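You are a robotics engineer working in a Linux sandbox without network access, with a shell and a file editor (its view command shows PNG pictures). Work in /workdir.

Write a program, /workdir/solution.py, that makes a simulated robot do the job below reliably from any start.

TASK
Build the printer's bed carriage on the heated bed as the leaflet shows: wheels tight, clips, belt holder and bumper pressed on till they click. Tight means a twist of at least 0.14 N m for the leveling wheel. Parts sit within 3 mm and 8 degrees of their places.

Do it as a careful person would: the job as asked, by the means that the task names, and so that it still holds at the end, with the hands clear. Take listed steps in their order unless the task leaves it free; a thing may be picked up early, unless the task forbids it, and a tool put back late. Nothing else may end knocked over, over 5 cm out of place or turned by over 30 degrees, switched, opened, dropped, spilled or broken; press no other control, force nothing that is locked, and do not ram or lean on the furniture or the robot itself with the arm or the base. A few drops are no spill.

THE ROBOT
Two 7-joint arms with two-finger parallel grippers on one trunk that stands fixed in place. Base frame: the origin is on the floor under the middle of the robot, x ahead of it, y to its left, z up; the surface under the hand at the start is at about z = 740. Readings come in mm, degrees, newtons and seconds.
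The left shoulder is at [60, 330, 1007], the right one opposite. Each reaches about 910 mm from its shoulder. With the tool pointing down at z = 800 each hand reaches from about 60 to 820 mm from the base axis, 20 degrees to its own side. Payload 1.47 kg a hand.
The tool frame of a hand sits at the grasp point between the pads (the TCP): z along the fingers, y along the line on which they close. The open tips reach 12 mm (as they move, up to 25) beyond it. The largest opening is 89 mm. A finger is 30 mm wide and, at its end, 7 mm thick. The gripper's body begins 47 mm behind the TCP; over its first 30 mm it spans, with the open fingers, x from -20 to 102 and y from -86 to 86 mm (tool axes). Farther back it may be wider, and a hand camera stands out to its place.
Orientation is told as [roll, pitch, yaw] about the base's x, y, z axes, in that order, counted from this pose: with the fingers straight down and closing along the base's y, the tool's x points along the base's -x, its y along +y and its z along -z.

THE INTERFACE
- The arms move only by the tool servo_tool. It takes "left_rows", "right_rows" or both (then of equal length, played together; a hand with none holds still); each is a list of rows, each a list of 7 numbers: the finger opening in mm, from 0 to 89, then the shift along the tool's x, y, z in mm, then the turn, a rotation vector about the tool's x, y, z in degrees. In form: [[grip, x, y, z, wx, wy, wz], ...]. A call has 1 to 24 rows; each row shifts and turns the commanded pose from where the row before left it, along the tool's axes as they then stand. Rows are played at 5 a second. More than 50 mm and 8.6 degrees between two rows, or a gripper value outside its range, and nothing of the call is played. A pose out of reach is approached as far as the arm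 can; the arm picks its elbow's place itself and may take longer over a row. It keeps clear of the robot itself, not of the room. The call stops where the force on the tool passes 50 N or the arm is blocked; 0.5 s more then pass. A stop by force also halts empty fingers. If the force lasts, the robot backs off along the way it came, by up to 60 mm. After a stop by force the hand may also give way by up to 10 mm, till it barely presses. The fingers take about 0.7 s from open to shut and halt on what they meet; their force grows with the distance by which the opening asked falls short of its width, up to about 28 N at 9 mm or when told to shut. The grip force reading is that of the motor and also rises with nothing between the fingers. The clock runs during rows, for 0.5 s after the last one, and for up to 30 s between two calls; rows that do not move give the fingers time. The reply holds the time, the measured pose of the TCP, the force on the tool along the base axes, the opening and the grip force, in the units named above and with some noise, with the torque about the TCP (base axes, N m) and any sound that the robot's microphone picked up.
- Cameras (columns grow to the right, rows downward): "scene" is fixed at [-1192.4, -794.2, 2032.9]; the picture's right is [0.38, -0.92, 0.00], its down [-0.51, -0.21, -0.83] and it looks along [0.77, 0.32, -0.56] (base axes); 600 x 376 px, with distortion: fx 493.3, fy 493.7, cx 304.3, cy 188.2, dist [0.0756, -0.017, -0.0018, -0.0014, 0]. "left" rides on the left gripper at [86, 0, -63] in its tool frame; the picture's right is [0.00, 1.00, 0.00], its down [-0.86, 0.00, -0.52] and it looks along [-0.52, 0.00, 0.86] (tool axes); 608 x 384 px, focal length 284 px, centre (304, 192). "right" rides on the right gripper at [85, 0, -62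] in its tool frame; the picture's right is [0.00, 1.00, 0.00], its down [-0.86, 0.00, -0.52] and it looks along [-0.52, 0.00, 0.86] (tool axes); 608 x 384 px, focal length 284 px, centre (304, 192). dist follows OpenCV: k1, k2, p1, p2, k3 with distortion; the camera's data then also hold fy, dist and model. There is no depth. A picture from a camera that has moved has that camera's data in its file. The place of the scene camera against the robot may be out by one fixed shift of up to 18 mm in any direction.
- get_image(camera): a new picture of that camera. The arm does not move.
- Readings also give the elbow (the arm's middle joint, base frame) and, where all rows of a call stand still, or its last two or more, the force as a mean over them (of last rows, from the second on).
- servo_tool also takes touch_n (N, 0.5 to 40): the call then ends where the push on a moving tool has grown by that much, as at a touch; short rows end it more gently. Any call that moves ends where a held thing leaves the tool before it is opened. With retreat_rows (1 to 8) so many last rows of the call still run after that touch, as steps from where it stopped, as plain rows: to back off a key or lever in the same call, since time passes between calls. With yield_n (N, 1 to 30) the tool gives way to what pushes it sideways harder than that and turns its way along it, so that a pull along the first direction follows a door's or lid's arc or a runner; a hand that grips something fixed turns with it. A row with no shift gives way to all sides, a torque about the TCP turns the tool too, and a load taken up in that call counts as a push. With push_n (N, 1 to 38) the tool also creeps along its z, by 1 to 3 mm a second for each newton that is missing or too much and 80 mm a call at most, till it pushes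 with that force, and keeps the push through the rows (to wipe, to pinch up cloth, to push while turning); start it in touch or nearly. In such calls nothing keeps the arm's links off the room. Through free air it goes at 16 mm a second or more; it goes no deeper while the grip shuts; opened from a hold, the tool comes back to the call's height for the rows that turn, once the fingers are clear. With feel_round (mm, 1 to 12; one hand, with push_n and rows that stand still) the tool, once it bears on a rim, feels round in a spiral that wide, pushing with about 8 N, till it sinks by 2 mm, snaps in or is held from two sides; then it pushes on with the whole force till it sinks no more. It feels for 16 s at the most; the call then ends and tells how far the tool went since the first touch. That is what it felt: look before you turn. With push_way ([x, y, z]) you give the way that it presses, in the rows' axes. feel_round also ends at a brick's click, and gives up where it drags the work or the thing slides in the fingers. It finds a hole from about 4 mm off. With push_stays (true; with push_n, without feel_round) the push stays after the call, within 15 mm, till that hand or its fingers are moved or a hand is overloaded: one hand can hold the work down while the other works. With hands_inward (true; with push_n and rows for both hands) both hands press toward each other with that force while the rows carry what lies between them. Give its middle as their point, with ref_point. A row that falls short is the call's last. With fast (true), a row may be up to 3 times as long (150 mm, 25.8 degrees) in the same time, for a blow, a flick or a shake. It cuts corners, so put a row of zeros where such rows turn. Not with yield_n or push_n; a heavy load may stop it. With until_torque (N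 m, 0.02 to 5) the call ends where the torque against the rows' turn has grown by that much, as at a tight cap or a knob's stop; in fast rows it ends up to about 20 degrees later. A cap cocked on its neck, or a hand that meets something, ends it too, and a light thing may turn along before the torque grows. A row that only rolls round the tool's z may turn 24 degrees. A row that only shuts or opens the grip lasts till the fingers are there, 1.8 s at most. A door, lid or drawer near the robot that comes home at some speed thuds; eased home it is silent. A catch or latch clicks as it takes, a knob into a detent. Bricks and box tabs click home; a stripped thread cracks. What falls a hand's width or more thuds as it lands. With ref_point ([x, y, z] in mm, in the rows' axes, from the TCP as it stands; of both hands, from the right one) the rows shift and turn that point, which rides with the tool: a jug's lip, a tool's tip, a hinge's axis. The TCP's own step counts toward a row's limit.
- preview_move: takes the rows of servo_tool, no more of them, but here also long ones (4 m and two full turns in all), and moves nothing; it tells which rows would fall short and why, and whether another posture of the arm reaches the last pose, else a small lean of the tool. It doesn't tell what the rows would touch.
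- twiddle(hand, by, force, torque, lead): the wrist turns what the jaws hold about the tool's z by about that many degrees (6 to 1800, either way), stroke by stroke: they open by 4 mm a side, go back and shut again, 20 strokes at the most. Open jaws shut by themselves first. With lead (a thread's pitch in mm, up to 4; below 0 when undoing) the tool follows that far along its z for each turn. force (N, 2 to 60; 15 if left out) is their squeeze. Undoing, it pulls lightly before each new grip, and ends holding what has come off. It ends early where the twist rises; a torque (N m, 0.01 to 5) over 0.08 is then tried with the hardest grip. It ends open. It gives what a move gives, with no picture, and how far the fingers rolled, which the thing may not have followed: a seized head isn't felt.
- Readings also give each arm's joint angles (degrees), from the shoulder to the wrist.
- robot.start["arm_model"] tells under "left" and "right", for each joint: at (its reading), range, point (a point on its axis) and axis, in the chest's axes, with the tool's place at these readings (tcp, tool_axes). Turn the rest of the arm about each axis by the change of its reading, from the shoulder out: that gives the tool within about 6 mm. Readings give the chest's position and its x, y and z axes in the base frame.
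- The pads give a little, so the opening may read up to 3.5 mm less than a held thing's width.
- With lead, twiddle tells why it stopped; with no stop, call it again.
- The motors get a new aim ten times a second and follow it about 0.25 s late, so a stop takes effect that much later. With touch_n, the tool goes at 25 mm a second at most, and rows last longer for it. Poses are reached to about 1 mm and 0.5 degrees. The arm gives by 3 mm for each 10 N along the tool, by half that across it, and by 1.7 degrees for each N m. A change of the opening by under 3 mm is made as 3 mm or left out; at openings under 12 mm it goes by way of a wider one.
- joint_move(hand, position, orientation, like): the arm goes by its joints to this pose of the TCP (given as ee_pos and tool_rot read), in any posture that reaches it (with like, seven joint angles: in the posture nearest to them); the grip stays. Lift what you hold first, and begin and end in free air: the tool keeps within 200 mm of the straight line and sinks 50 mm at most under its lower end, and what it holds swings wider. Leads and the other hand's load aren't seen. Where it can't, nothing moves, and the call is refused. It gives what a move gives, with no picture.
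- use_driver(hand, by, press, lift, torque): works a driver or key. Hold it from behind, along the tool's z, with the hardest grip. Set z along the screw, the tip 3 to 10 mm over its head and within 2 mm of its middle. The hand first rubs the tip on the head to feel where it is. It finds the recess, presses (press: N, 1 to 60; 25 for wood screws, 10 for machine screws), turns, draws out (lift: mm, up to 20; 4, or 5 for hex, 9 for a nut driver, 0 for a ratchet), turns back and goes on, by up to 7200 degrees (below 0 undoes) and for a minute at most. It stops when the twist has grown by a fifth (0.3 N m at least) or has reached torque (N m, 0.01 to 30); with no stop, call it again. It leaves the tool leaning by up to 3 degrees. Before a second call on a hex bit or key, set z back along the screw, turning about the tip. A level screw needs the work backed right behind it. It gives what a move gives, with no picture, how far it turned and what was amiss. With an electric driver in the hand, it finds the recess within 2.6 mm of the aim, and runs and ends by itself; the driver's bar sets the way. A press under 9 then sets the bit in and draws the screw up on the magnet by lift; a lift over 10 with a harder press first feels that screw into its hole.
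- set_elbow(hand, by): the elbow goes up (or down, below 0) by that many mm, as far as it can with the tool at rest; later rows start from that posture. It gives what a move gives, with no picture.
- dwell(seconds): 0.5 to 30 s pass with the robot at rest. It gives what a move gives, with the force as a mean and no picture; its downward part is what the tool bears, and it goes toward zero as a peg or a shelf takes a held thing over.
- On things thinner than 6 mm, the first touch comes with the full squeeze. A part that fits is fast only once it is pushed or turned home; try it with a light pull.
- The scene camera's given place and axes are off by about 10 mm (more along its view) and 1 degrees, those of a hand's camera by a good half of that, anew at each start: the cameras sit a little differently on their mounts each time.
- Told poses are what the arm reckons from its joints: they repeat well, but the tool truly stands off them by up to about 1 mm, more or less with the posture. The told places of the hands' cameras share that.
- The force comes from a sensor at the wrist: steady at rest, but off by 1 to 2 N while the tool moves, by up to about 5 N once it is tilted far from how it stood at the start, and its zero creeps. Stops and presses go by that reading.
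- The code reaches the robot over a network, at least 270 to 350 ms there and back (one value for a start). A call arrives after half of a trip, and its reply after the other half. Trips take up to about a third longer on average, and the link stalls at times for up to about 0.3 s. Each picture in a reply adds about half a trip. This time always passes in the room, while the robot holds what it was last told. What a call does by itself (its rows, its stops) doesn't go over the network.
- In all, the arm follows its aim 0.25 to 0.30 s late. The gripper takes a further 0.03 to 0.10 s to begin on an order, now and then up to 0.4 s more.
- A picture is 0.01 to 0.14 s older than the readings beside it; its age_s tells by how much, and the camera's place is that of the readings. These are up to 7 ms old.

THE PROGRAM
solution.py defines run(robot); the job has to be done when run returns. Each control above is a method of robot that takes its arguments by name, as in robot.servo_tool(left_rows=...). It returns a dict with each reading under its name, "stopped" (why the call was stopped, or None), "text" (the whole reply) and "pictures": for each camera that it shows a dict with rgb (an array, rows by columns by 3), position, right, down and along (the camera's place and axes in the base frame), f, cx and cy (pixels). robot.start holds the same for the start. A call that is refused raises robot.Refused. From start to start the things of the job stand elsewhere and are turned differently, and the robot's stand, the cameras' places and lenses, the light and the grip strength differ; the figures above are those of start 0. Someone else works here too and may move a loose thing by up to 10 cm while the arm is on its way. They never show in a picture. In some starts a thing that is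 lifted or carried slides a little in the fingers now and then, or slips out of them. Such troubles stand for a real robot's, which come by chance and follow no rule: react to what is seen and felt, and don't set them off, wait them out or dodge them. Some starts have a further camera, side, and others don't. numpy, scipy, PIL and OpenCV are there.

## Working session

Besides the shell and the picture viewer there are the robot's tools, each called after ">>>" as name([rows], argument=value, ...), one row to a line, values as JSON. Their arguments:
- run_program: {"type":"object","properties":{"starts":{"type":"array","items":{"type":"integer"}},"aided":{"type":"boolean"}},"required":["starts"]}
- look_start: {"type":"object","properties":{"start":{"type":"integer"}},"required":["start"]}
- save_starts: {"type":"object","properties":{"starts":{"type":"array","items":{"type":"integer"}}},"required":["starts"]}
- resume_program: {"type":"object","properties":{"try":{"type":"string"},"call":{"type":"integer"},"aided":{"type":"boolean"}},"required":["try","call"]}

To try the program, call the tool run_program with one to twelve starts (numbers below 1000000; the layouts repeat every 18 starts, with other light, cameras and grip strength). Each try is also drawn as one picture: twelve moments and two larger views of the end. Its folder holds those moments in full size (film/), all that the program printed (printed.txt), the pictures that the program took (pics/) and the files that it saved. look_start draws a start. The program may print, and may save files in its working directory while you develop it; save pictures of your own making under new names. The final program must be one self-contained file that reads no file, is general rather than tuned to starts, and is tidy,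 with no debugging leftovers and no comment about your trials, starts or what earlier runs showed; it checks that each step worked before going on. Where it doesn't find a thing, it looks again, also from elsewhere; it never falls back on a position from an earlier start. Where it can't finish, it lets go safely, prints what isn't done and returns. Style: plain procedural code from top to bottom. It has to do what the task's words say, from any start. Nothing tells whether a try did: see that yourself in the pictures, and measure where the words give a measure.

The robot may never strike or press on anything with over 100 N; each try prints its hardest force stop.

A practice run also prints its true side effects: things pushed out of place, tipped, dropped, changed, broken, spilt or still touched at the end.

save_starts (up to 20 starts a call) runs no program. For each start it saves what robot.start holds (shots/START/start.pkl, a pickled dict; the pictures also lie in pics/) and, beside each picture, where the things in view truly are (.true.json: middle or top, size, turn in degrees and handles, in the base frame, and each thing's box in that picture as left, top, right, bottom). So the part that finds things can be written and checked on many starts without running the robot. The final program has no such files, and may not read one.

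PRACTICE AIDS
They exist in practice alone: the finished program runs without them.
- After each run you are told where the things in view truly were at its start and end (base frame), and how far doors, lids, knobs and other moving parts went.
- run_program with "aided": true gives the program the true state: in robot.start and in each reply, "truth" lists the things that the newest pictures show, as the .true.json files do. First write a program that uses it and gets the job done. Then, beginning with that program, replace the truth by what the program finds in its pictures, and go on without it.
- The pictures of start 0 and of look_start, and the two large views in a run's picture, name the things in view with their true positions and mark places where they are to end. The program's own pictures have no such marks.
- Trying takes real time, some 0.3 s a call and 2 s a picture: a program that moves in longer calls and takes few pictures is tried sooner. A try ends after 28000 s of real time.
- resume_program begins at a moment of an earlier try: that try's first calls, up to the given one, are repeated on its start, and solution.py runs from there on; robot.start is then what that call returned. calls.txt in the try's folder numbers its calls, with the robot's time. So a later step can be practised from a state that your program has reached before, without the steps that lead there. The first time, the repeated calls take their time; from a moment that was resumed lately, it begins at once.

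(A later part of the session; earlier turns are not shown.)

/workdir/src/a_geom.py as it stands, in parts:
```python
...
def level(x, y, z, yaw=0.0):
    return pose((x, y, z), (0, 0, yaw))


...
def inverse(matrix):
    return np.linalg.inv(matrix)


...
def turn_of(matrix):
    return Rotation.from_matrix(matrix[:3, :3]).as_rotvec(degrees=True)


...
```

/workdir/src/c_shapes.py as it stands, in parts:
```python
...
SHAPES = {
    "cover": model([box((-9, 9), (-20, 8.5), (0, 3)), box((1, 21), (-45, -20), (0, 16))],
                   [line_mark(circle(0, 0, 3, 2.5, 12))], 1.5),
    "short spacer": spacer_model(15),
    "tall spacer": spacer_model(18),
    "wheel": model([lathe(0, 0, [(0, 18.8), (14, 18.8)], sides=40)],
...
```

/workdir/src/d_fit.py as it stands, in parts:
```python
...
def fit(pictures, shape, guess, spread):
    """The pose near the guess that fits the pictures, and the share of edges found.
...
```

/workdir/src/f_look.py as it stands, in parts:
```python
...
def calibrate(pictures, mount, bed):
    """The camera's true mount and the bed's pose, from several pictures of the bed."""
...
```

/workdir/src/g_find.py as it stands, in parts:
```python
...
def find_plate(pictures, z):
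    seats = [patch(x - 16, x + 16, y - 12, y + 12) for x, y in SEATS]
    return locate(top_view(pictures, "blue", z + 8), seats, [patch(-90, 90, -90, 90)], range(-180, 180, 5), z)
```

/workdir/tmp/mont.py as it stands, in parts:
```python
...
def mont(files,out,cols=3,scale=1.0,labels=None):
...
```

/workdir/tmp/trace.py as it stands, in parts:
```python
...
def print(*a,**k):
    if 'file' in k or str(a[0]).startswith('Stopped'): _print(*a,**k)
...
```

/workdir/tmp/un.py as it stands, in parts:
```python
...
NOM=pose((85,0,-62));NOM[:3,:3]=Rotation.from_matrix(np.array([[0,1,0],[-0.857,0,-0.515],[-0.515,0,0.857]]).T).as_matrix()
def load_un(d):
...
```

>>> run_program(starts=[107,114,115,116,117,118,119,120,121,122,123,124])

```text
start 107: the program ran to its end; ended at 1808 s after 811 calls; force stops 0; side effects: none; picture: runs/041_start107/film.png
truly, at the start (base frame, mm): terminal cover middle [405.0, -105.0, 748.0], turned -150.0 degrees; short spacer middle [689.0, -244.0, 747.0], turned -56.0 degrees; tall spacer middle [575.0, -245.0, 749.0], turned -88.0 degrees; tall spacer middle [393.0, -245.0, 749.0], turned 91.0 degrees; tall spacer middle [738.0, -457.0, 749.0], turned -98.0 degrees; carriage plate middle [621.0, 233.0, 770.0], turned -96.0 degrees; linear bearing middle [432.0, -396.0, 747.0], turned -33.0 degrees; linear bearing middle [693.0, -304.0, 747.0], turned 96.0 degrees; linear bearing middle [737.0, -98.0, 747.0], turned 78.0 degrees; leveling wheel middle [768.0, -27.0, 747.0], turned -54.0 degrees; leveling wheel middle [775.0, -227.0, 747.0], turned -79.0 degrees; leveling wheel middle [516.0, -510.0, 747.0], turned 67.0 degrees; leveling wheel middle [667.0, -453.0, 747.0], turned -91.0 degrees; bearing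 clip middle [411.0, 97.0, 748.0], turned 167.0 degrees; bearing clip middle [433.0, -298.0, 748.0], turned -15.0 degrees; bearing clip middle [421.0, -188.0, 748.0], turned -158.0 degrees
truly, at the end (base frame, mm): terminal cover middle [683.0, 16.0, 757.0], turned -90.0 degrees; tall spacer middle [507.0, 34.0, 758.0], turned -36.0 degrees; carriage plate middle [592.0, -51.0, 773.0], turned -90.0 degrees; leveling wheel middle [507.0, 34.0, 778.0], turned -39.0 degrees; leveling wheel middle [677.0, 34.0, 778.0], turned -31.0 degrees; leveling wheel middle [507.0, -136.0, 778.0], turned 112.0 degrees; leveling wheel middle [677.0, -136.0, 778.0], turned -57.0 degrees; bearing clip middle [592.0, -93.0, 782.0], turned 90.0 degrees; bearing clip middle [626.0, -9.0, 782.0], turned 90.0 degrees; bearing clip middle [558.0, -9.0, 782.0], turned -90.0 degrees; belt holder middle [592.0, -51.0, 782.0], turned 90.0 degrees; end bumper middle [507.0, -51.0, 780.0], turned -155.0 degrees; bearing rack middle [512.0, -300.0, 744.0], turned -90.0 degrees
the left hand was stopped on its way: trying again
the right hand was stopped on its way: trying again
the holder is not where it was: trying again

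start 114: the program ran to its end; ended at 6573 s after 2660 calls; force stops 0; side effects: yb wheel2 on the floor; picture: runs/041_start114/film.png
truly, at the start (base frame, mm): terminal cover middle [375.0, 216.0, 748.0], turned 99.0 degrees; short spacer middle [548.0, -274.0, 747.0], turned -148.0 degrees; tall spacer middle [622.0, -93.0, 749.0], turned 177.0 degrees; tall spacer middle [477.0, -229.0, 749.0], turned 55.0 degrees; tall spacer middle [397.0, -5.0, 749.0], turned -115.0 degrees; carriage plate middle [604.0, 437.0, 770.0], turned -68.0 degrees; linear bearing middle [393.0, -143.0, 747.0], turned -94.0 degrees; linear bearing middle [447.0, -273.0, 747.0], turned 103.0 degrees; linear bearing middle [658.0, -154.0, 747.0], turned 104.0 degrees; leveling wheel middle [363.0, 57.0, 747.0], turned 86.0 degrees; leveling wheel middle [625.0, -26.0, 747.0], turned -176.0 degrees; leveling wheel middle [547.0, -83.0, 747.0], turned 120.0 degrees; leveling wheel middle [756.0, -297.0, 747.0], turned -106.0 degrees; bearing clip middle [434.0, -228.0, 748.0], turned -4.0 degrees; bearing clip middle [600.0, -281.0, 748.0], turned -109.0 degrees; bearing clip middle [653.0, -211.0, 748.0], turned -161.0 degrees
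truly, at the end (base frame, mm): terminal cover middle [632.0, 216.0, 757.0], turned -90.0 degrees; short spacer middle [626.0, 234.0, 759.0], turned 78.0 degrees; tall spacer middle [619.0, 55.0, 758.0], turned 177.0 degrees; tall spacer middle [456.0, 234.0, 758.0], turned 70.0 degrees; carriage plate middle [541.0, 149.0, 773.0], turned -90.0 degrees; linear bearing middle [393.0, -143.0, 747.0], turned -94.0 degrees; linear bearing middle [447.0, -273.0, 747.0], turned 103.0 degrees; linear bearing middle [658.0, -154.0, 747.0], turned 104.0 degrees; leveling wheel middle [626.0, 234.0, 778.0], turned 126.0 degrees; leveling wheel middle [626.0, 64.0, 778.0], turned -177.0 degrees; leveling wheel middle [456.0, 64.0, 778.0], turned -112.0 degrees; bearing clip middle [434.0, -228.0, 748.0], turned -4.0 degrees; bearing clip middle [600.0, -281.0, 748.0], turned -109.0 degrees; bearing clip middle [653.0, -211.0, 748.0], turned -161.0 degrees; belt holder middle [346.0, 485.0, 750.0], turned -26.0 degrees; end bumper middle [452.0, 315.0, 749.0], turned 6.0 degrees
the tall spacer is not where it was: trying again
the tall spacer is not where it was: trying again
the tall spacer is not in its place: trying again
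the short spacer is not where it was: trying again
the short spacer is not where it was: trying again
the short spacer is not where it was: trying again
the wheel does not go in: trying again
the right hand does not hold the part: trying again
no wheel is to be seen: trying again
the wheel is not where it was: trying again
no wheel is to be seen: trying again
no wheel is to be seen: trying again
no wheel is to be seen: trying again
no wheel is to be seen: trying again
no wheel is to be seen: trying again
no wheel is to be seen: trying again
no wheel is to be seen: trying again
no wheel is to be seen: trying again
Stopped: the wheel could not be fitted. Not done: wheel, bearing, bearing, bearing, clip, clip, clip, bumper, holder.

start 115: the program ran to its end; ended at 1537 s after 690 calls; force stops 0; side effects: none; picture: runs/041_start115/film.png
truly, at the start (base frame, mm): terminal cover middle [257.0, 321.0, 748.0], turned -41.0 degrees; short spacer middle [250.0, 56.0, 747.0], turned -83.0 degrees; tall spacer middle [441.0, -270.0, 749.0], turned 133.0 degrees; tall spacer middle [262.0, -186.0, 749.0], turned -131.0 degrees; tall spacer middle [608.0, -118.0, 749.0], turned -155.0 degrees; carriage plate middle [505.0, 307.0, 770.0], turned -96.0 degrees; linear bearing middle [254.0, -322.0, 747.0], turned 80.0 degrees; linear bearing middle [294.0, -13.0, 747.0], turned 171.0 degrees; linear bearing middle [664.0, -268.0, 747.0], turned 144.0 degrees; leveling wheel middle [424.0, -120.0, 747.0], turned 42.0 degrees; leveling wheel middle [591.0, -291.0, 747.0], turned -22.0 degrees; leveling wheel middle [579.0, -188.0, 747.0], turned 97.0 degrees; leveling wheel middle [516.0, -318.0, 747.0], turned 19.0 degrees; bearing clip middle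 [546.0, -131.0, 748.0], turned -51.0 degrees; bearing clip middle [466.0, -188.0, 748.0], turned -159.0 degrees; bearing clip middle [292.0, -235.0, 748.0], turned 2.0 degrees
truly, at the end (base frame, mm): terminal cover middle [534.0, 116.0, 757.0], turned -91.0 degrees; short spacer middle [528.0, 134.0, 759.0], turned -98.0 degrees; tall spacer middle [358.0, -36.0, 758.0], turned 160.0 degrees; tall spacer middle [358.0, 135.0, 758.0], turned -101.0 degrees; tall spacer middle [528.0, -35.0, 758.0], turned -155.0 degrees; carriage plate middle [443.0, 49.0, 773.0], turned -90.0 degrees; linear bearing middle [410.0, 92.0, 781.0], turned 90.0 degrees; linear bearing middle [477.0, 92.0, 781.0], turned -90.0 degrees; linear bearing middle [444.0, 8.0, 781.0], turned -90.0 degrees; leveling wheel middle [528.0, 134.0, 778.0], turned 43.0 degrees; leveling wheel middle [358.0, 135.0, 778.0], turned 39.0 degrees; leveling wheel middle [528.0, -36.0, 778.0], turned 111.0 degrees; leveling wheel middle [358.0, -35.0, 778.0], turned 60.0 degrees; bearing clip middle [477.0, 91.0, 782.0], turned -91.0 degrees; bearing clip middle [443.0, 7.0, 782.0], turned -90.0 degrees; bearing clip middle [409.0, 91.0, 782.0], turned -90.0 degrees

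start 116: the program ran to its end; ended at 1717 s after 789 calls; force stops 0; side effects: none; picture: runs/041_start116/film.png
truly, at the start (base frame, mm): terminal cover middle [427.0, -181.0, 748.0], turned 155.0 degrees; short spacer middle [617.0, -232.0, 747.0], turned 119.0 degrees; tall spacer middle [477.0, -428.0, 749.0], turned -93.0 degrees; tall spacer middle [392.0, -236.0, 749.0], turned -104.0 degrees; tall spacer middle [757.0, -91.0, 749.0], turned 130.0 degrees; carriage plate middle [661.0, 202.0, 770.0], turned -86.0 degrees; linear bearing middle [388.0, 2.0, 747.0], turned -14.0 degrees; linear bearing middle [605.0, -292.0, 747.0], turned -100.0 degrees; linear bearing middle [713.0, -425.0, 747.0], turned -1.0 degrees; leveling wheel middle [772.0, -168.0, 747.0], turned 115.0 degrees; leveling wheel middle [595.0, -543.0, 747.0], turned -107.0 degrees; leveling wheel middle [426.0, -334.0, 747.0], turned 89.0 degrees; leveling wheel middle [649.0, -466.0, 747.0], turned 75.0 degrees; bearing clip middle [545.0, -443.0, 748.0], turned -57.0 degrees; bearing clip middle [750.0, -321.0, 748.0], turned 26.0 degrees; bearing clip middle [411.0, -105.0, 748.0], turned 8.0 degrees
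truly, at the end (base frame, mm): terminal cover middle [684.0, 16.0, 757.0], turned -91.0 degrees; short spacer middle [678.0, 35.0, 759.0], turned 176.0 degrees; tall spacer middle [507.0, 34.0, 758.0], turned -36.0 degrees; carriage plate middle [592.0, -52.0, 773.0], turned -90.0 degrees; linear bearing middle [626.0, -9.0, 781.0], turned 90.0 degrees; linear bearing middle [592.0, -93.0, 780.0], turned -90.0 degrees; linear bearing middle [558.0, -11.0, 780.0], turned 90.0 degrees; leveling wheel middle [677.0, 34.0, 778.0], turned 138.0 degrees; leveling wheel middle [507.0, 34.0, 778.0], turned -47.0 degrees; leveling wheel middle [677.0, -136.0, 778.0], turned 107.0 degrees; leveling wheel middle [507.0, -136.0, 778.0], turned 137.0 degrees; bearing clip middle [626.0, -10.0, 782.0], turned -90.0 degrees; bearing clip middle [558.0, -10.0, 782.0], turned 90.0 degrees; bearing clip middle [592.0, -94.0, 782.0], turned -90.0 degrees; belt holder middle [592.0, -52.0, 782.0], turned -90.0 degrees; end bumper middle [507.0, -52.0, 780.0], turned 35.0 degrees

start 117: the program ran to its end; ended at 1678 s after 761 calls; force stops 0; side effects: none; picture: runs/041_start117/film.png
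truly, at the start (base frame, mm): terminal cover middle [529.0, 616.0, 748.0], turned -63.0 degrees; short spacer middle [656.0, -61.0, 747.0], turned 53.0 degrees; tall spacer middle [515.0, -41.0, 749.0], turned 88.0 degrees; tall spacer middle [814.0, -1.0, 749.0], turned 29.0 degrees; tall spacer middle [482.0, 112.0, 749.0], turned -136.0 degrees; carriage plate middle [660.0, 410.0, 770.0], turned -97.0 degrees; linear bearing middle [484.0, 236.0, 747.0], turned -9.0 degrees; linear bearing middle [638.0, -140.0, 747.0], turned -84.0 degrees; linear bearing middle [667.0, -19.0, 747.0], turned 69.0 degrees; leveling wheel middle [770.0, -168.0, 747.0], turned 152.0 degrees; leveling wheel middle [792.0, 87.0, 747.0], turned -74.0 degrees; leveling wheel middle [521.0, -309.0, 747.0], turned -73.0 degrees; leveling wheel middle [720.0, -340.0, 747.0], turned -89.0 degrees; bearing clip middle [455.0, -239.0, 748.0], turned -42.0 degrees; bearing clip middle [458.0, -3.0, 748.0], turned 72.0 degrees; bearing clip middle [837.0, -300.0, 748.0], turned -132.0 degrees
truly, at the end (base frame, mm): terminal cover middle [734.0, 216.0, 757.0], turned -90.0 degrees; short spacer middle [728.0, 234.0, 759.0], turned 158.0 degrees; tall spacer middle [557.0, 65.0, 758.0], turned 71.0 degrees; tall spacer middle [558.0, 235.0, 758.0], turned 46.0 degrees; tall spacer middle [728.0, 65.0, 758.0], turned -120.0 degrees; carriage plate middle [643.0, 151.0, 773.0], turned -90.0 degrees; linear bearing middle [678.0, 193.0, 781.0], turned -90.0 degrees; linear bearing middle [610.0, 194.0, 781.0], turned -90.0 degrees; linear bearing middle [643.0, 110.0, 781.0], turned 90.0 degrees; leveling wheel middle [728.0, 65.0, 778.0], turned 167.0 degrees; leveling wheel middle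 [728.0, 235.0, 778.0], turned -89.0 degrees; leveling wheel middle [558.0, 65.0, 778.0], turned -23.0 degrees; leveling wheel middle [558.0, 235.0, 778.0], turned -44.0 degrees; bearing clip middle [643.0, 109.0, 782.0], turned -90.0 degrees; bearing clip middle [677.0, 193.0, 782.0], turned 90.0 degrees; bearing clip middle [609.0, 193.0, 782.0], turned -90.0 degrees

start 118: the program ran to its end; ended at 1638 s after 750 calls; force stops 0; side effects: none; picture: runs/041_start118/film.png
truly, at the start (base frame, mm): terminal cover middle [458.0, 425.0, 748.0], turned -125.0 degrees; short spacer middle [310.0, -32.0, 747.0], turned 176.0 degrees; tall spacer middle [425.0, -427.0, 749.0], turned -100.0 degrees; tall spacer middle [518.0, -390.0, 749.0], turned -111.0 degrees; tall spacer middle [326.0, -219.0, 749.0], turned -178.0 degrees; carriage plate middle [524.0, 183.0, 770.0], turned -95.0 degrees; linear bearing middle [471.0, -308.0, 747.0], turned -12.0 degrees; linear bearing middle [587.0, -340.0, 747.0], turned 151.0 degrees; linear bearing middle [599.0, -227.0, 747.0], turned -98.0 degrees; leveling wheel middle [347.0, -462.0, 747.0], turned 0.0 degrees; leveling wheel middle [516.0, -259.0, 747.0], turned 88.0 degrees; leveling wheel middle [675.0, -483.0, 747.0], turned -12.0 degrees; leveling wheel middle [617.0, -280.0, 747.0], turned 150.0 degrees; bearing clip middle [315.0, -75.0, 748.0], turned -94.0 degrees; bearing clip middle [349.0, -307.0, 748.0], turned -84.0 degrees; bearing clip middle [579.0, -435.0, 748.0], turned 7.0 degrees
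truly, at the end (base frame, mm): terminal cover middle [584.0, 16.0, 757.0], turned -90.0 degrees; short spacer middle [578.0, 34.0, 759.0], turned -152.0 degrees; tall spacer middle [408.0, 34.0, 758.0], turned -38.0 degrees; tall spacer middle [407.0, -136.0, 758.0], turned 179.0 degrees; carriage plate middle [492.0, -50.0, 773.0], turned -90.0 degrees; linear bearing middle [493.0, -91.0, 780.0], turned 90.0 degrees; linear bearing middle [458.0, -7.0, 780.0], turned -90.0 degrees; linear bearing middle [526.0, -7.0, 780.0], turned -90.0 degrees; leveling wheel middle [408.0, -136.0, 778.0], turned 68.0 degrees; leveling wheel middle [578.0, 34.0, 778.0], turned 104.0 degrees; leveling wheel middle [408.0, 34.0, 778.0], turned 99.0 degrees; leveling wheel middle [578.0, -136.0, 778.0], turned 164.0 degrees; bearing clip middle [492.0, -92.0, 782.0], turned 90.0 degrees; bearing clip middle [458.0, -8.0, 782.0], turned 90.0 degrees; bearing clip middle [526.0, -8.0, 782.0], turned 90.0 degrees; belt holder middle [492.0, -50.0, 782.0], turned -90.0 degrees

start 119: the program ran to its end; ended at 1589 s after 741 calls; force stops 0; side effects: none; picture: runs/041_start119/film.png
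truly, at the start (base frame, mm): terminal cover middle [414.0, 259.0, 748.0], turned -120.0 degrees; short spacer middle [409.0, -267.0, 747.0], turned 139.0 degrees; tall spacer middle [801.0, -167.0, 749.0], turned -163.0 degrees; tall spacer middle [566.0, -126.0, 749.0], turned -123.0 degrees; tall spacer middle [389.0, -99.0, 749.0], turned 5.0 degrees; carriage plate middle [663.0, 317.0, 770.0], turned -60.0 degrees; linear bearing middle [577.0, -173.0, 747.0], turned 99.0 degrees; linear bearing middle [432.0, -316.0, 747.0], turned 172.0 degrees; linear bearing middle [668.0, -290.0, 747.0], turned 40.0 degrees; leveling wheel middle [430.0, -411.0, 747.0], turned -146.0 degrees; leveling wheel middle [685.0, -173.0, 747.0], turned -70.0 degrees; leveling wheel middle [772.0, -445.0, 747.0], turned 37.0 degrees; leveling wheel middle [699.0, -386.0, 747.0], turned -75.0 degrees; bearing clip middle [415.0, 135.0, 748.0], turned 169.0 degrees; bearing clip middle [447.0, -188.0, 748.0], turned 44.0 degrees; bearing clip middle [606.0, -288.0, 748.0], turned -62.0 degrees
truly, at the end (base frame, mm): terminal cover middle [684.0, 116.0, 757.0], turned -90.0 degrees; short spacer middle [677.0, 135.0, 759.0], turned -112.0 degrees; tall spacer middle [508.0, 134.0, 758.0], turned -103.0 degrees; tall spacer middle [508.0, -36.0, 758.0], turned 19.0 degrees; carriage plate middle [592.0, 50.0, 773.0], turned -90.0 degrees; linear bearing middle [626.0, 92.0, 781.0], turned 90.0 degrees; linear bearing middle [558.0, 91.0, 781.0], turned -90.0 degrees; linear bearing middle [592.0, 7.0, 780.0], turned 90.0 degrees; leveling wheel middle [507.0, -35.0, 778.0], turned -103.0 degrees; leveling wheel middle [677.0, 135.0, 778.0], turned -52.0 degrees; leveling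 wheel middle [507.0, 135.0, 778.0], turned 103.0 degrees; leveling wheel middle [677.0, -35.0, 778.0], turned -45.0 degrees; bearing clip middle [592.0, 8.0, 782.0], turned 91.0 degrees; bearing clip middle [558.0, 92.0, 782.0], turned 90.0 degrees; bearing clip middle [626.0, 92.0, 782.0], turned -90.0 degrees; belt holder middle [592.0, 50.0, 782.0], turned 90.0 degrees

start 120: the program ran to its end; ended at 1609 s after 744 calls; force stops 0; side effects: none; picture: runs/041_start120/film.png
truly, at the start (base frame, mm): terminal cover middle [322.0, 248.0, 748.0], turned 74.0 degrees; short spacer middle [639.0, -319.0, 747.0], turned -10.0 degrees; tall spacer middle [359.0, -111.0, 749.0], turned -44.0 degrees; tall spacer middle [466.0, -142.0, 749.0], turned 30.0 degrees; tall spacer middle [285.0, -55.0, 749.0], turned -111.0 degrees; carriage plate middle [507.0, 347.0, 770.0], turned -98.0 degrees; linear bearing middle [625.0, -216.0, 747.0], turned 11.0 degrees; linear bearing middle [503.0, -122.0, 747.0], turned -158.0 degrees; linear bearing middle [474.0, -281.0, 747.0], turned 36.0 degrees; leveling wheel middle [696.0, -298.0, 747.0], turned -121.0 degrees; leveling wheel middle [533.0, -417.0, 747.0], turned -82.0 degrees; leveling wheel middle [646.0, -111.0, 747.0], turned 36.0 degrees; leveling wheel middle [553.0, -213.0, 747.0], turned -117.0 degrees; bearing clip middle [300.0, -141.0, 748.0], turned -132.0 degrees; bearing clip middle [454.0, -358.0, 748.0], turned -105.0 degrees; bearing clip middle [612.0, -170.0, 748.0], turned 101.0 degrees
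truly, at the end (base frame, mm): terminal cover middle [583.0, 116.0, 757.0], turned -90.0 degrees; short spacer middle [577.0, 135.0, 759.0], turned 64.0 degrees; tall spacer middle [408.0, -35.0, 758.0], turned -43.0 degrees; tall spacer middle [408.0, 135.0, 758.0], turned -96.0 degrees; carriage plate middle [493.0, 49.0, 773.0], turned -90.0 degrees; linear bearing middle [494.0, 6.0, 781.0], turned 90.0 degrees; linear bearing middle [528.0, 90.0, 781.0], turned -90.0 degrees; linear bearing middle [460.0, 92.0, 781.0], turned 90.0 degrees; leveling wheel middle [408.0, 135.0, 778.0], turned -123.0 degrees; leveling wheel middle [408.0, -35.0, 778.0], turned -22.0 degrees; leveling wheel middle [578.0, 135.0, 778.0], turned 60.0 degrees; leveling wheel middle [578.0, -35.0, 778.0], turned -101.0 degrees; bearing clip middle [528.0, 91.0, 782.0], turned 90.0 degrees; bearing clip middle [493.0, 7.0, 782.0], turned -90.0 degrees; bearing clip middle [460.0, 91.0, 782.0], turned 90.0 degrees; belt holder middle [493.0, 49.0, 782.0], turned 90.0 degrees

start 121: the program ran to its end; ended at 1637 s after 759 calls; force stops 0; side effects: none; picture: runs/041_start121/film.png
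truly, at the start (base frame, mm): terminal cover middle [359.0, 342.0, 748.0], turned 89.0 degrees; short spacer middle [456.0, -413.0, 747.0], turned -122.0 degrees; tall spacer middle [545.0, -404.0, 749.0], turned 49.0 degrees; tall spacer middle [362.0, -413.0, 749.0], turned -85.0 degrees; tall spacer middle [758.0, -427.0, 749.0], turned 7.0 degrees; carriage plate middle [526.0, 259.0, 770.0], turned -104.0 degrees; linear bearing middle [314.0, -116.0, 747.0], turned 91.0 degrees; linear bearing middle [294.0, -27.0, 747.0], turned 114.0 degrees; linear bearing middle [596.0, -295.0, 747.0], turned -66.0 degrees; leveling wheel middle [652.0, -44.0, 747.0], turned -114.0 degrees; leveling wheel middle [644.0, -158.0, 747.0], turned 142.0 degrees; leveling wheel middle [479.0, -524.0, 747.0], turned 168.0 degrees; leveling wheel middle [534.0, -271.0, 747.0], turned 63.0 degrees; bearing clip middle [501.0, -209.0, 748.0], turned -148.0 degrees; bearing clip middle [306.0, -213.0, 748.0], turned -115.0 degrees; bearing clip middle [511.0, -357.0, 748.0], turned 122.0 degrees
truly, at the end (base frame, mm): terminal cover middle [584.0, 17.0, 757.0], turned -90.0 degrees; short spacer middle [578.0, 36.0, 759.0], turned 0.0 degrees; tall spacer middle [578.0, -135.0, 758.0], turned 79.0 degrees; tall spacer middle [407.0, -136.0, 758.0], turned -41.0 degrees; tall spacer middle [408.0, 35.0, 758.0], turned 68.0 degrees; carriage plate middle [493.0, -49.0, 773.0], turned -90.0 degrees; linear bearing middle [527.0, -7.0, 781.0], turned 90.0 degrees; linear bearing middle [493.0, -92.0, 780.0], turned 90.0 degrees; linear bearing middle [459.0, -7.0, 780.0], turned 90.0 degrees; leveling wheel middle [578.0, 35.0, 778.0], turned -114.0 degrees; leveling wheel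 middle [408.0, -135.0, 778.0], turned 172.0 degrees; leveling wheel middle [408.0, 35.0, 778.0], turned -114.0 degrees; leveling wheel middle [578.0, -135.0, 778.0], turned 78.0 degrees; bearing clip middle [459.0, -7.0, 782.0], turned -90.0 degrees; bearing clip middle [493.0, -91.0, 782.0], turned -90.0 degrees; bearing clip middle [527.0, -7.0, 782.0], turned 90.0 degrees

start 122: the program ran to its end; ended at 1862 s after 837 calls; force stops 0; side effects: none; picture: runs/041_start122/film.png
truly, at the start (base frame, mm): terminal cover middle [660.0, 391.0, 748.0], turned -3.0 degrees; short spacer middle [682.0, -433.0, 747.0], turned -37.0 degrees; tall spacer middle [717.0, -157.0, 749.0], turned -125.0 degrees; tall spacer middle [621.0, -322.0, 749.0], turned -72.0 degrees; tall spacer middle [510.0, -350.0, 749.0], turned 90.0 degrees; carriage plate middle [648.0, 233.0, 770.0], turned -87.0 degrees; linear bearing middle [622.0, -433.0, 747.0], turned 92.0 degrees; linear bearing middle [675.0, -491.0, 747.0], turned -22.0 degrees; linear bearing middle [674.0, -309.0, 747.0], turned 151.0 degrees; leveling wheel middle [798.0, 40.0, 747.0], turned -126.0 degrees; leveling wheel middle [538.0, -469.0, 747.0], turned -117.0 degrees; leveling wheel middle [819.0, -261.0, 747.0], turned 170.0 degrees; leveling wheel middle [859.0, -409.0, 747.0], turned -98.0 degrees; bearing clip middle [478.0, -222.0, 748.0], turned -171.0 degrees; bearing clip middle [720.0, -259.0, 748.0], turned 115.0 degrees; bearing clip middle [472.0, -120.0, 748.0], turned -139.0 degrees
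truly, at the end (base frame, mm): terminal cover middle [733.0, 67.0, 757.0], turned -90.0 degrees; short spacer middle [728.0, 86.0, 759.0], turned 62.0 degrees; tall spacer middle [728.0, -85.0, 758.0], turned -125.0 degrees; tall spacer middle [558.0, -85.0, 758.0], turned -42.0 degrees; tall spacer middle [558.0, 85.0, 758.0], turned 134.0 degrees; carriage plate middle [642.0, 0.0, 773.0], turned -90.0 degrees; linear bearing middle [609.0, 43.0, 781.0], turned -90.0 degrees; linear bearing middle [642.0, -41.0, 781.0], turned 90.0 degrees; linear bearing middle [677.0, 43.0, 781.0], turned 90.0 degrees; leveling wheel middle [727.0, 85.0, 778.0], turned -118.0 degrees; leveling wheel middle [727.0, -85.0, 778.0], turned -87.0 degrees; leveling wheel middle [557.0, -85.0, 778.0], turned -164.0 degrees; leveling wheel middle [557.0, 85.0, 778.0], turned -96.0 degrees; bearing clip middle [642.0, -42.0, 782.0], turned 90.0 degrees; bearing clip middle [608.0, 42.0, 782.0], turned 90.0 degrees; bearing clip middle [676.0, 42.0, 782.0], turned 90.0 degrees
the short spacer is not where it was: trying again
the right hand was stopped on its way: trying again
the right hand was stopped on its way: trying again
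the right hand was stopped on its way: trying again

start 123: the program ran to its end; ended at 1846 s after 850 calls; force stops 0; side effects: none; picture: runs/041_start123/film.png
truly, at the start (base frame, mm): terminal cover middle [422.0, 98.0, 748.0], turned 82.0 degrees; short spacer middle [585.0, -273.0, 747.0], turned -55.0 degrees; tall spacer middle [727.0, -248.0, 749.0], turned -167.0 degrees; tall spacer middle [751.0, -113.0, 749.0], turned 146.0 degrees; tall spacer middle [651.0, -165.0, 749.0], turned -3.0 degrees; carriage plate middle [645.0, 226.0, 770.0], turned -91.0 degrees; linear bearing middle [477.0, -380.0, 747.0], turned 79.0 degrees; linear bearing middle [730.0, -160.0, 747.0], turned -93.0 degrees; linear bearing middle [410.0, -382.0, 747.0], turned -125.0 degrees; leveling wheel middle [752.0, -338.0, 747.0], turned -118.0 degrees; leveling wheel middle [635.0, -488.0, 747.0], turned -129.0 degrees; leveling wheel middle [672.0, -277.0, 747.0], turned 14.0 degrees; leveling wheel middle [418.0, -441.0, 747.0], turned 120.0 degrees; bearing clip middle [587.0, -319.0, 748.0], turned -136.0 degrees; bearing clip middle [597.0, -159.0, 748.0], turned 80.0 degrees; bearing clip middle [426.0, -154.0, 748.0], turned 179.0 degrees
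truly, at the end (base frame, mm): tall spacer middle [507.0, 84.0, 758.0], turned 148.0 degrees; carriage plate middle [591.0, -1.0, 773.0], turned -90.0 degrees; leveling wheel middle [507.0, 84.0, 778.0], turned -42.0 degrees; leveling wheel middle [677.0, 84.0, 778.0], turned 43.0 degrees; leveling wheel middle [507.0, -86.0, 778.0], turned 169.0 degrees; bearing clip middle [625.0, 41.0, 782.0], turned -90.0 degrees; bearing clip middle [557.0, 41.0, 782.0], turned 90.0 degrees; belt holder middle [591.0, -1.0, 782.0], turned 90.0 degrees
the right hand was stopped on its way: trying again
the left hand was stopped on its way: trying again

start 124: the program ran to its end; ended at 1545 s after 727 calls; force stops 0; side effects: none; picture: runs/041_start124/film.png
truly, at the start (base frame, mm): short spacer middle [353.0, -55.0, 747.0], turned -119.0 degrees; tall spacer middle [387.0, -347.0, 749.0], turned -166.0 degrees; tall spacer middle [541.0, -267.0, 749.0], turned 147.0 degrees; tall spacer middle [772.0, -195.0, 749.0], turned -88.0 degrees; carriage plate middle [548.0, 322.0, 770.0], turned -99.0 degrees; linear bearing middle [566.0, -222.0, 747.0], turned 148.0 degrees; linear bearing middle [617.0, -139.0, 747.0], turned 5.0 degrees; linear bearing middle [679.0, -146.0, 747.0], turned 57.0 degrees; leveling wheel middle [602.0, -472.0, 747.0], turned -33.0 degrees; leveling wheel middle [348.0, -210.0, 747.0], turned -21.0 degrees; leveling wheel middle [508.0, -138.0, 747.0], turned 54.0 degrees; leveling wheel middle [561.0, -365.0, 747.0], turned 32.0 degrees; bearing clip middle [294.0, 27.0, 748.0], turned -12.0 degrees; bearing clip middle [334.0, -153.0, 748.0], turned 81.0 degrees; bearing clip middle [493.0, -298.0,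 748.0], turned -100.0 degrees; belt holder middle [336.0, 346.0, 750.0], turned 28.0 degrees
truly, at the end (base frame, mm): terminal cover middle [584.0, 117.0, 757.0], turned -90.0 degrees; short spacer middle [578.0, 135.0, 759.0], turned -179.0 degrees; tall spacer middle [408.0, -35.0, 758.0], turned -121.0 degrees; tall spacer middle [578.0, -35.0, 758.0], turned 177.0 degrees; tall spacer middle [408.0, 135.0, 758.0], turned -43.0 degrees; carriage plate middle [494.0, 49.0, 773.0], turned -90.0 degrees; linear bearing middle [494.0, 8.0, 781.0], turned -90.0 degrees; linear bearing middle [528.0, 91.0, 781.0], turned 90.0 degrees; linear bearing middle [459.0, 92.0, 781.0], turned -90.0 degrees; leveling wheel middle [408.0, 135.0, 778.0], turned 43.0 degrees; leveling wheel middle [578.0, -35.0, 778.0], turned -62.0 degrees; leveling wheel middle [578.0, 135.0, 778.0], turned 85.0 degrees; leveling wheel middle [408.0, -35.0, 778.0], turned 80.0 degrees; bearing clip middle [460.0, 91.0, 782.0], turned -90.0 degrees; bearing clip middle [528.0, 91.0, 782.0], turned 90.0 degrees; bearing clip middle [493.0, 7.0, 782.0], turned -90.0 degrees
```

```bash
cd /workdir; tail -5 runs/041_start123/calls.txt runs/041_start107/calls.txt runs/041_start122/calls.txt; ls runs/041_start114/pics | grep png | head -90 | sed 's/.png//' | tr '\n' ' '; python3 -c "
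import cv2,numpy as np
a=[cv2.imread('runs/041_start%d/film.png'%s)[600:] for s in (123,107)]
cv2.imwrite('tmp/a.png',np.vstack(a))"
```

```text
000_left 000_right 000_scene 011_left 018_right 022_left 029_right 039_left 048_right 051_right 054_right 056_right 061_right 064_right 067_right 069_right 072_right 081_left 086_left 088_left 093_left 095_left 098_left 1000_right 1002_right 1004_right 1007_right 100_left 1014_left 1016_left 1018_left 1020_left 1024_left 1026_left 1028_left 102_left 1030_left 1032_left 1034_left 1038_left 1040_left 1042_left 1046_left 1048_left 1050_left 1055_left 1057_left 1059_left 1063_left 1065_left 1069_left 1071_left 1073_left 1075_left 1077_left 1079_left 107_left 1083_left 1085_left 1087_left 1091_left 1093_left 1095_left 1100_left 1102_left 1104_left 1108_left 1110_left 1117_right 1119_right 1121_right 1123_right 1125_right 1129_right 1136_left 1138_left 1140_left 1142_left 1144_left 1148_left 1153_right 1155_right 1157_right 115_left 1160_right 1162_right 1165_left 1167_left 1171_left 1173_left tail: option used in invalid context -- 5
```

View /workdir/tmp/a.png

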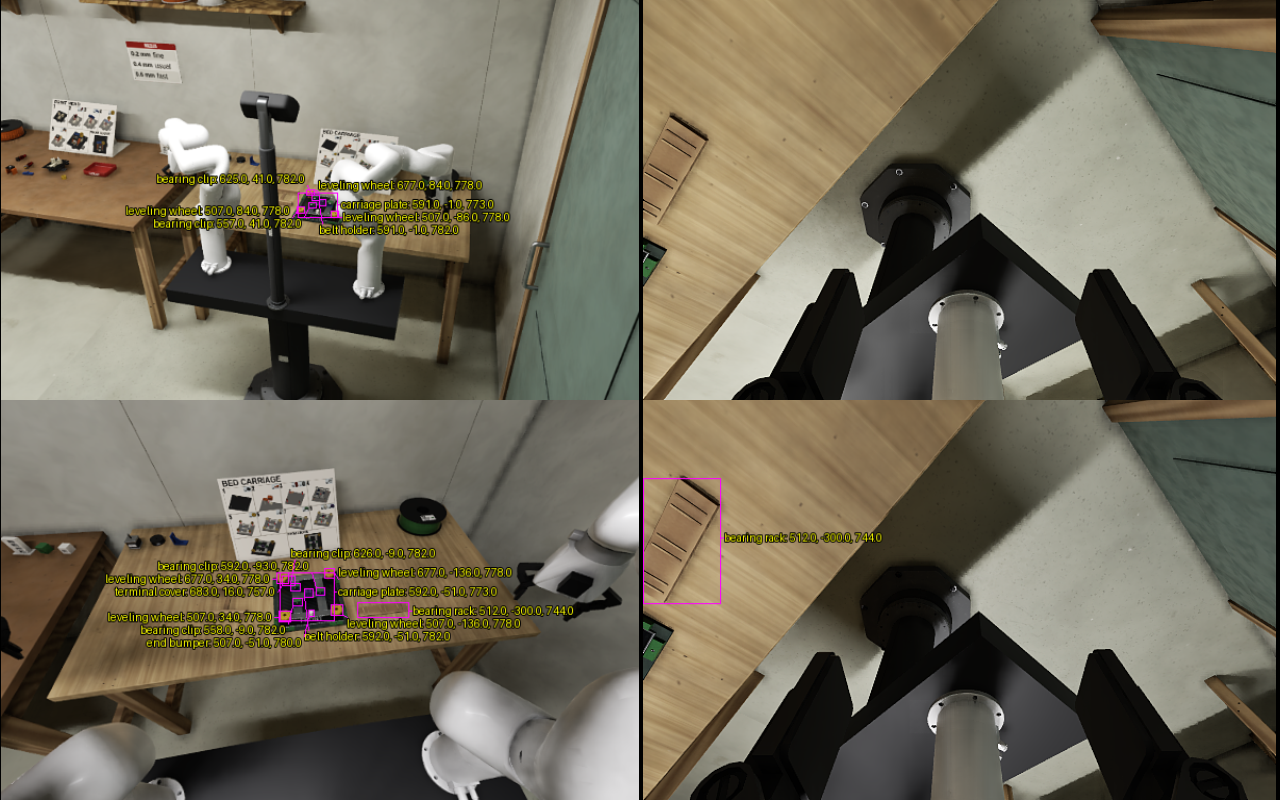

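View /workdir/runs/041_start114/film.png

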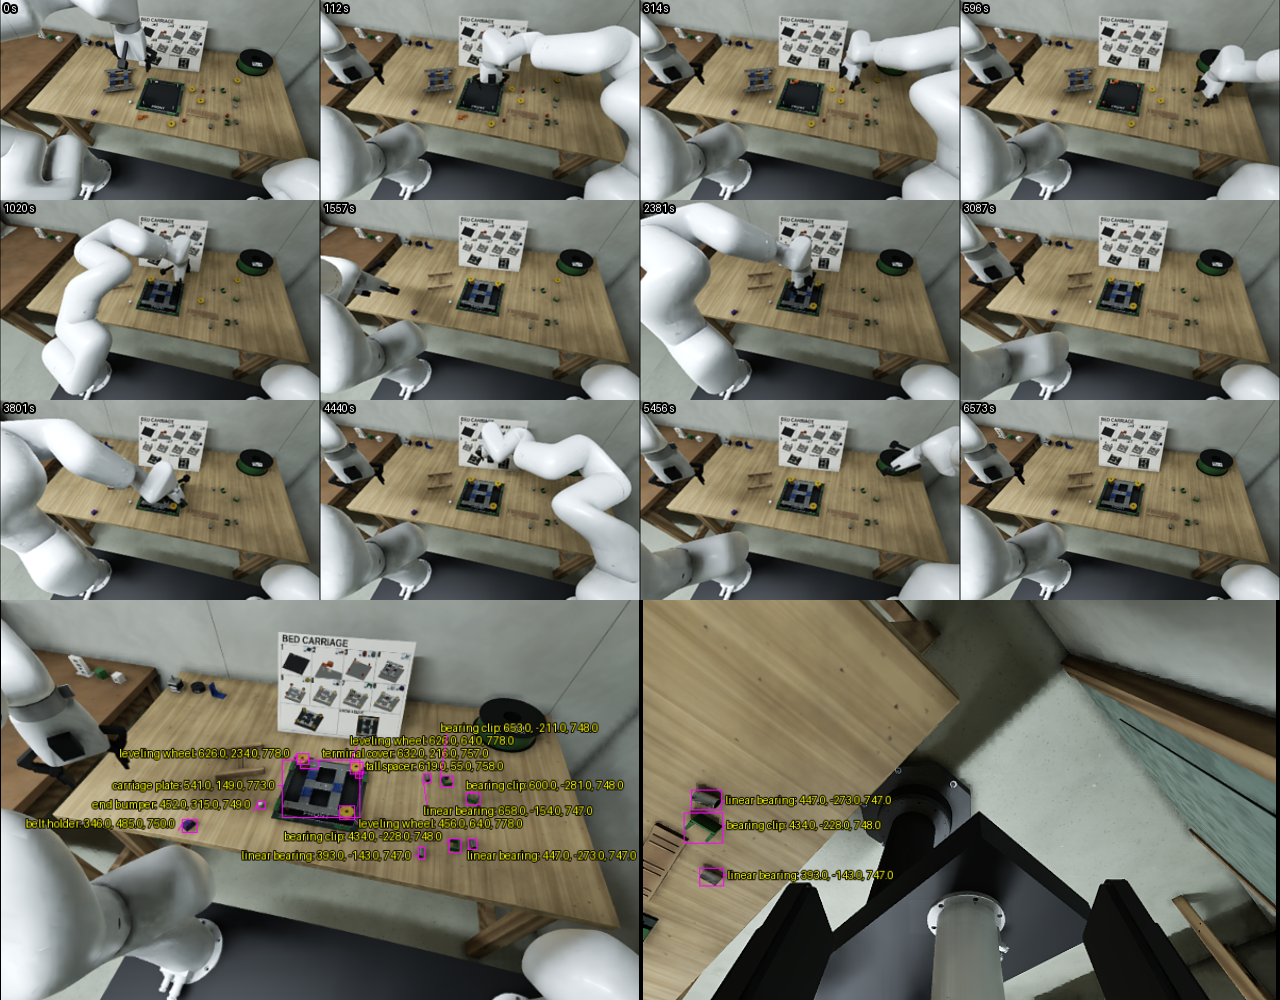

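```bash
cd /workdir/tmp && cat > z4.py <<'E'
from un import *
P=load_un('041_start114');K=sorted(P);print([(k,P[k]['hand'][0]) for k in K[:60]])
for a in (0,2,4):
    w=[P[K[a]],P[K[a+1]]]
    for n,f in (('leaflet',find_leaflet),('bed',find_bed),('plate',lambda w:find_plate(w,764))):
        s,pl=f(w);print(K[a],n,'%.2f'%s,pl[:3,3],turn_of(pl)[2].round(1))
mont([P[k]['rgb'][:,:,::-1].copy() for k in K[:15]],'a.png',4,0.7,[str(k) for k in K[:15]])
E
python3 z4.py
```

```text
[(11, 'l'), (18, 'r'), (22, 'l'), (29, 'r'), (39, 'l'), (48, 'r'), (51, 'r'), (54, 'r'), (56, 'r'), (61, 'r'), (64, 'r'), (67, 'r'), (69, 'r'), (72, 'r'), (81, 'l'), (86, 'l'), (88, 'l'), (93, 'l'), (95, 'l'), (98, 'l'), (100, 'l'), (102, 'l'), (107, 'l'), (115, 'l'), (124, 'l'), (127, 'l'), (137, 'r'), (139, 'r'), (144, 'r'), (146, 'r'), (149, 'r'), (155, 'r'), (158, 'r'), (162, 'r'), (164, 'r'), (167, 'r'), (176, 'r'), (185, 'r'), (188, 'r'), (195, 'r'), (206, 'r'), (208, 'r'), (211, 'r'), (215, 'r'), (225, 'l'), (227, 'l'), (229, 'l'), (231, 'l'), (233, 'l'), (236, 'l'), (238, 'l'), (243, 'l'), (245, 'l'), (247, 'l'), (254, 'l'), (265, 'l'), (267, 'l'), (275, 'l'), (286, 'l'), (288, 'l')]
11 leaflet 0.63 [782.5 160.  740. ] 4.0
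11 bed 0.57 [540.  147.5 749. ] 0.0
11 plate 0.31 [605.  442.5 764. ] 25.0
22 leaflet 0.51 [197.5 205.  740. ] -4.0
22 bed 0.52 [545.  147.5 749. ] 0.0
22 plate 0.30 [605. 440. 764.] 30.0
39 leaflet 0.36 [787.5 117.5 740. ] 4.0
39 bed 0.60 [540.  147.5 749. ] -3.0
39 plate 0.76 [607.5 440.  764. ] 20.0
```

View /workdir/tmp/a.png

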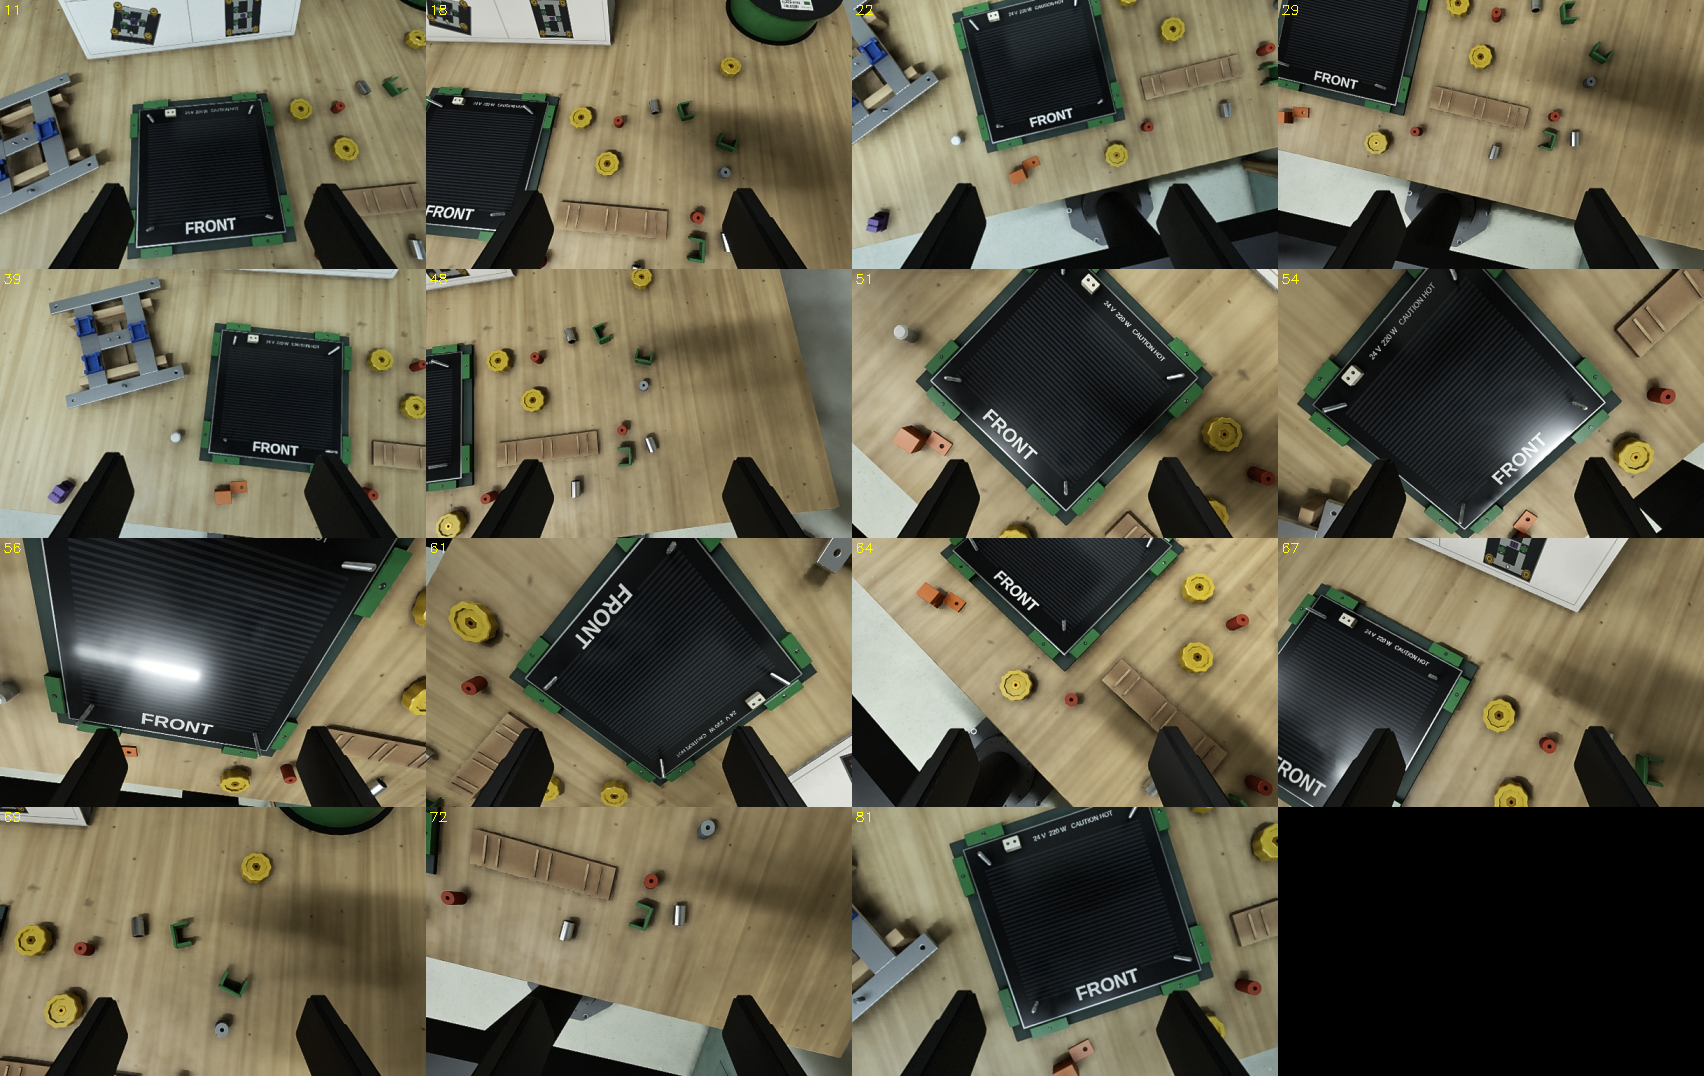

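```bash
cd /workdir/tmp && cat > z5.py <<'E'
from un import *
P=load_un('041_start114')
def rep(ps,m,bed):
    out=[]
    for p in ps:
        p['camera']=p['tool']@m;pl,sh=fit([p],SHAPES['bed'],bed,(.3,.3,.3,.05,.05,.05));out.append('%.2f'%sh)
    return out
for yaw in (-3,0):
    bed=level(540,147.5,749,yaw)
    for h,ks in (('right',[48,51,54,56,61,64,67]),('left',[39,81,86,88,93,95,98])):
        ps=[P[k] for k in ks];m,bed=calibrate(ps,NOM,bed);d=inverse(NOM)@m
        print(yaw,h,d[:3,3],turn_of(d),bed[:3,3],turn_of(bed)[2].round(2),rep(ps,m,bed))
E
python3 z5.py
```

```text
-3 right [ 0.45 -2.28  9.49] [0.09 0.29 0.85] [541.97 149.96 749.  ] 0.15 ['0.51', '0.89', '0.87', '0.86', '0.88', '0.85', '0.83']
-3 left [-3.34  0.53 10.  ] [-0.19 -0.03 -0.04] [542.2  150.15 749.  ] 0.02 ['0.90', '0.85', '0.83', '0.86', '0.83', '0.87', '0.81']
0 right [ 0.5  -2.44  9.5 ] [0.05 0.29 0.88] [541.98 149.94 749.  ] 0.14 ['0.53', '0.89', '0.87', '0.86', '0.88', '0.85', '0.83']
0 left [-3.35  0.53 10.  ] [-0.19 -0.03 -0.04] [542.21 150.15 749.  ] 0.02 ['0.90', '0.85', '0.83', '0.86', '0.83', '0.87', '0.82']
```

```bash
cd /workdir/tmp && cat >> z5.py <<'E'
K=[k for k in sorted(P) if 100<k<=215]
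mont([P[k]['rgb'][:,:,::-1].copy() for k in K],'a.png',4,0.7,[str(k) for k in K])
E
python3 z5.py >/dev/null
```

```text
(no output)
```

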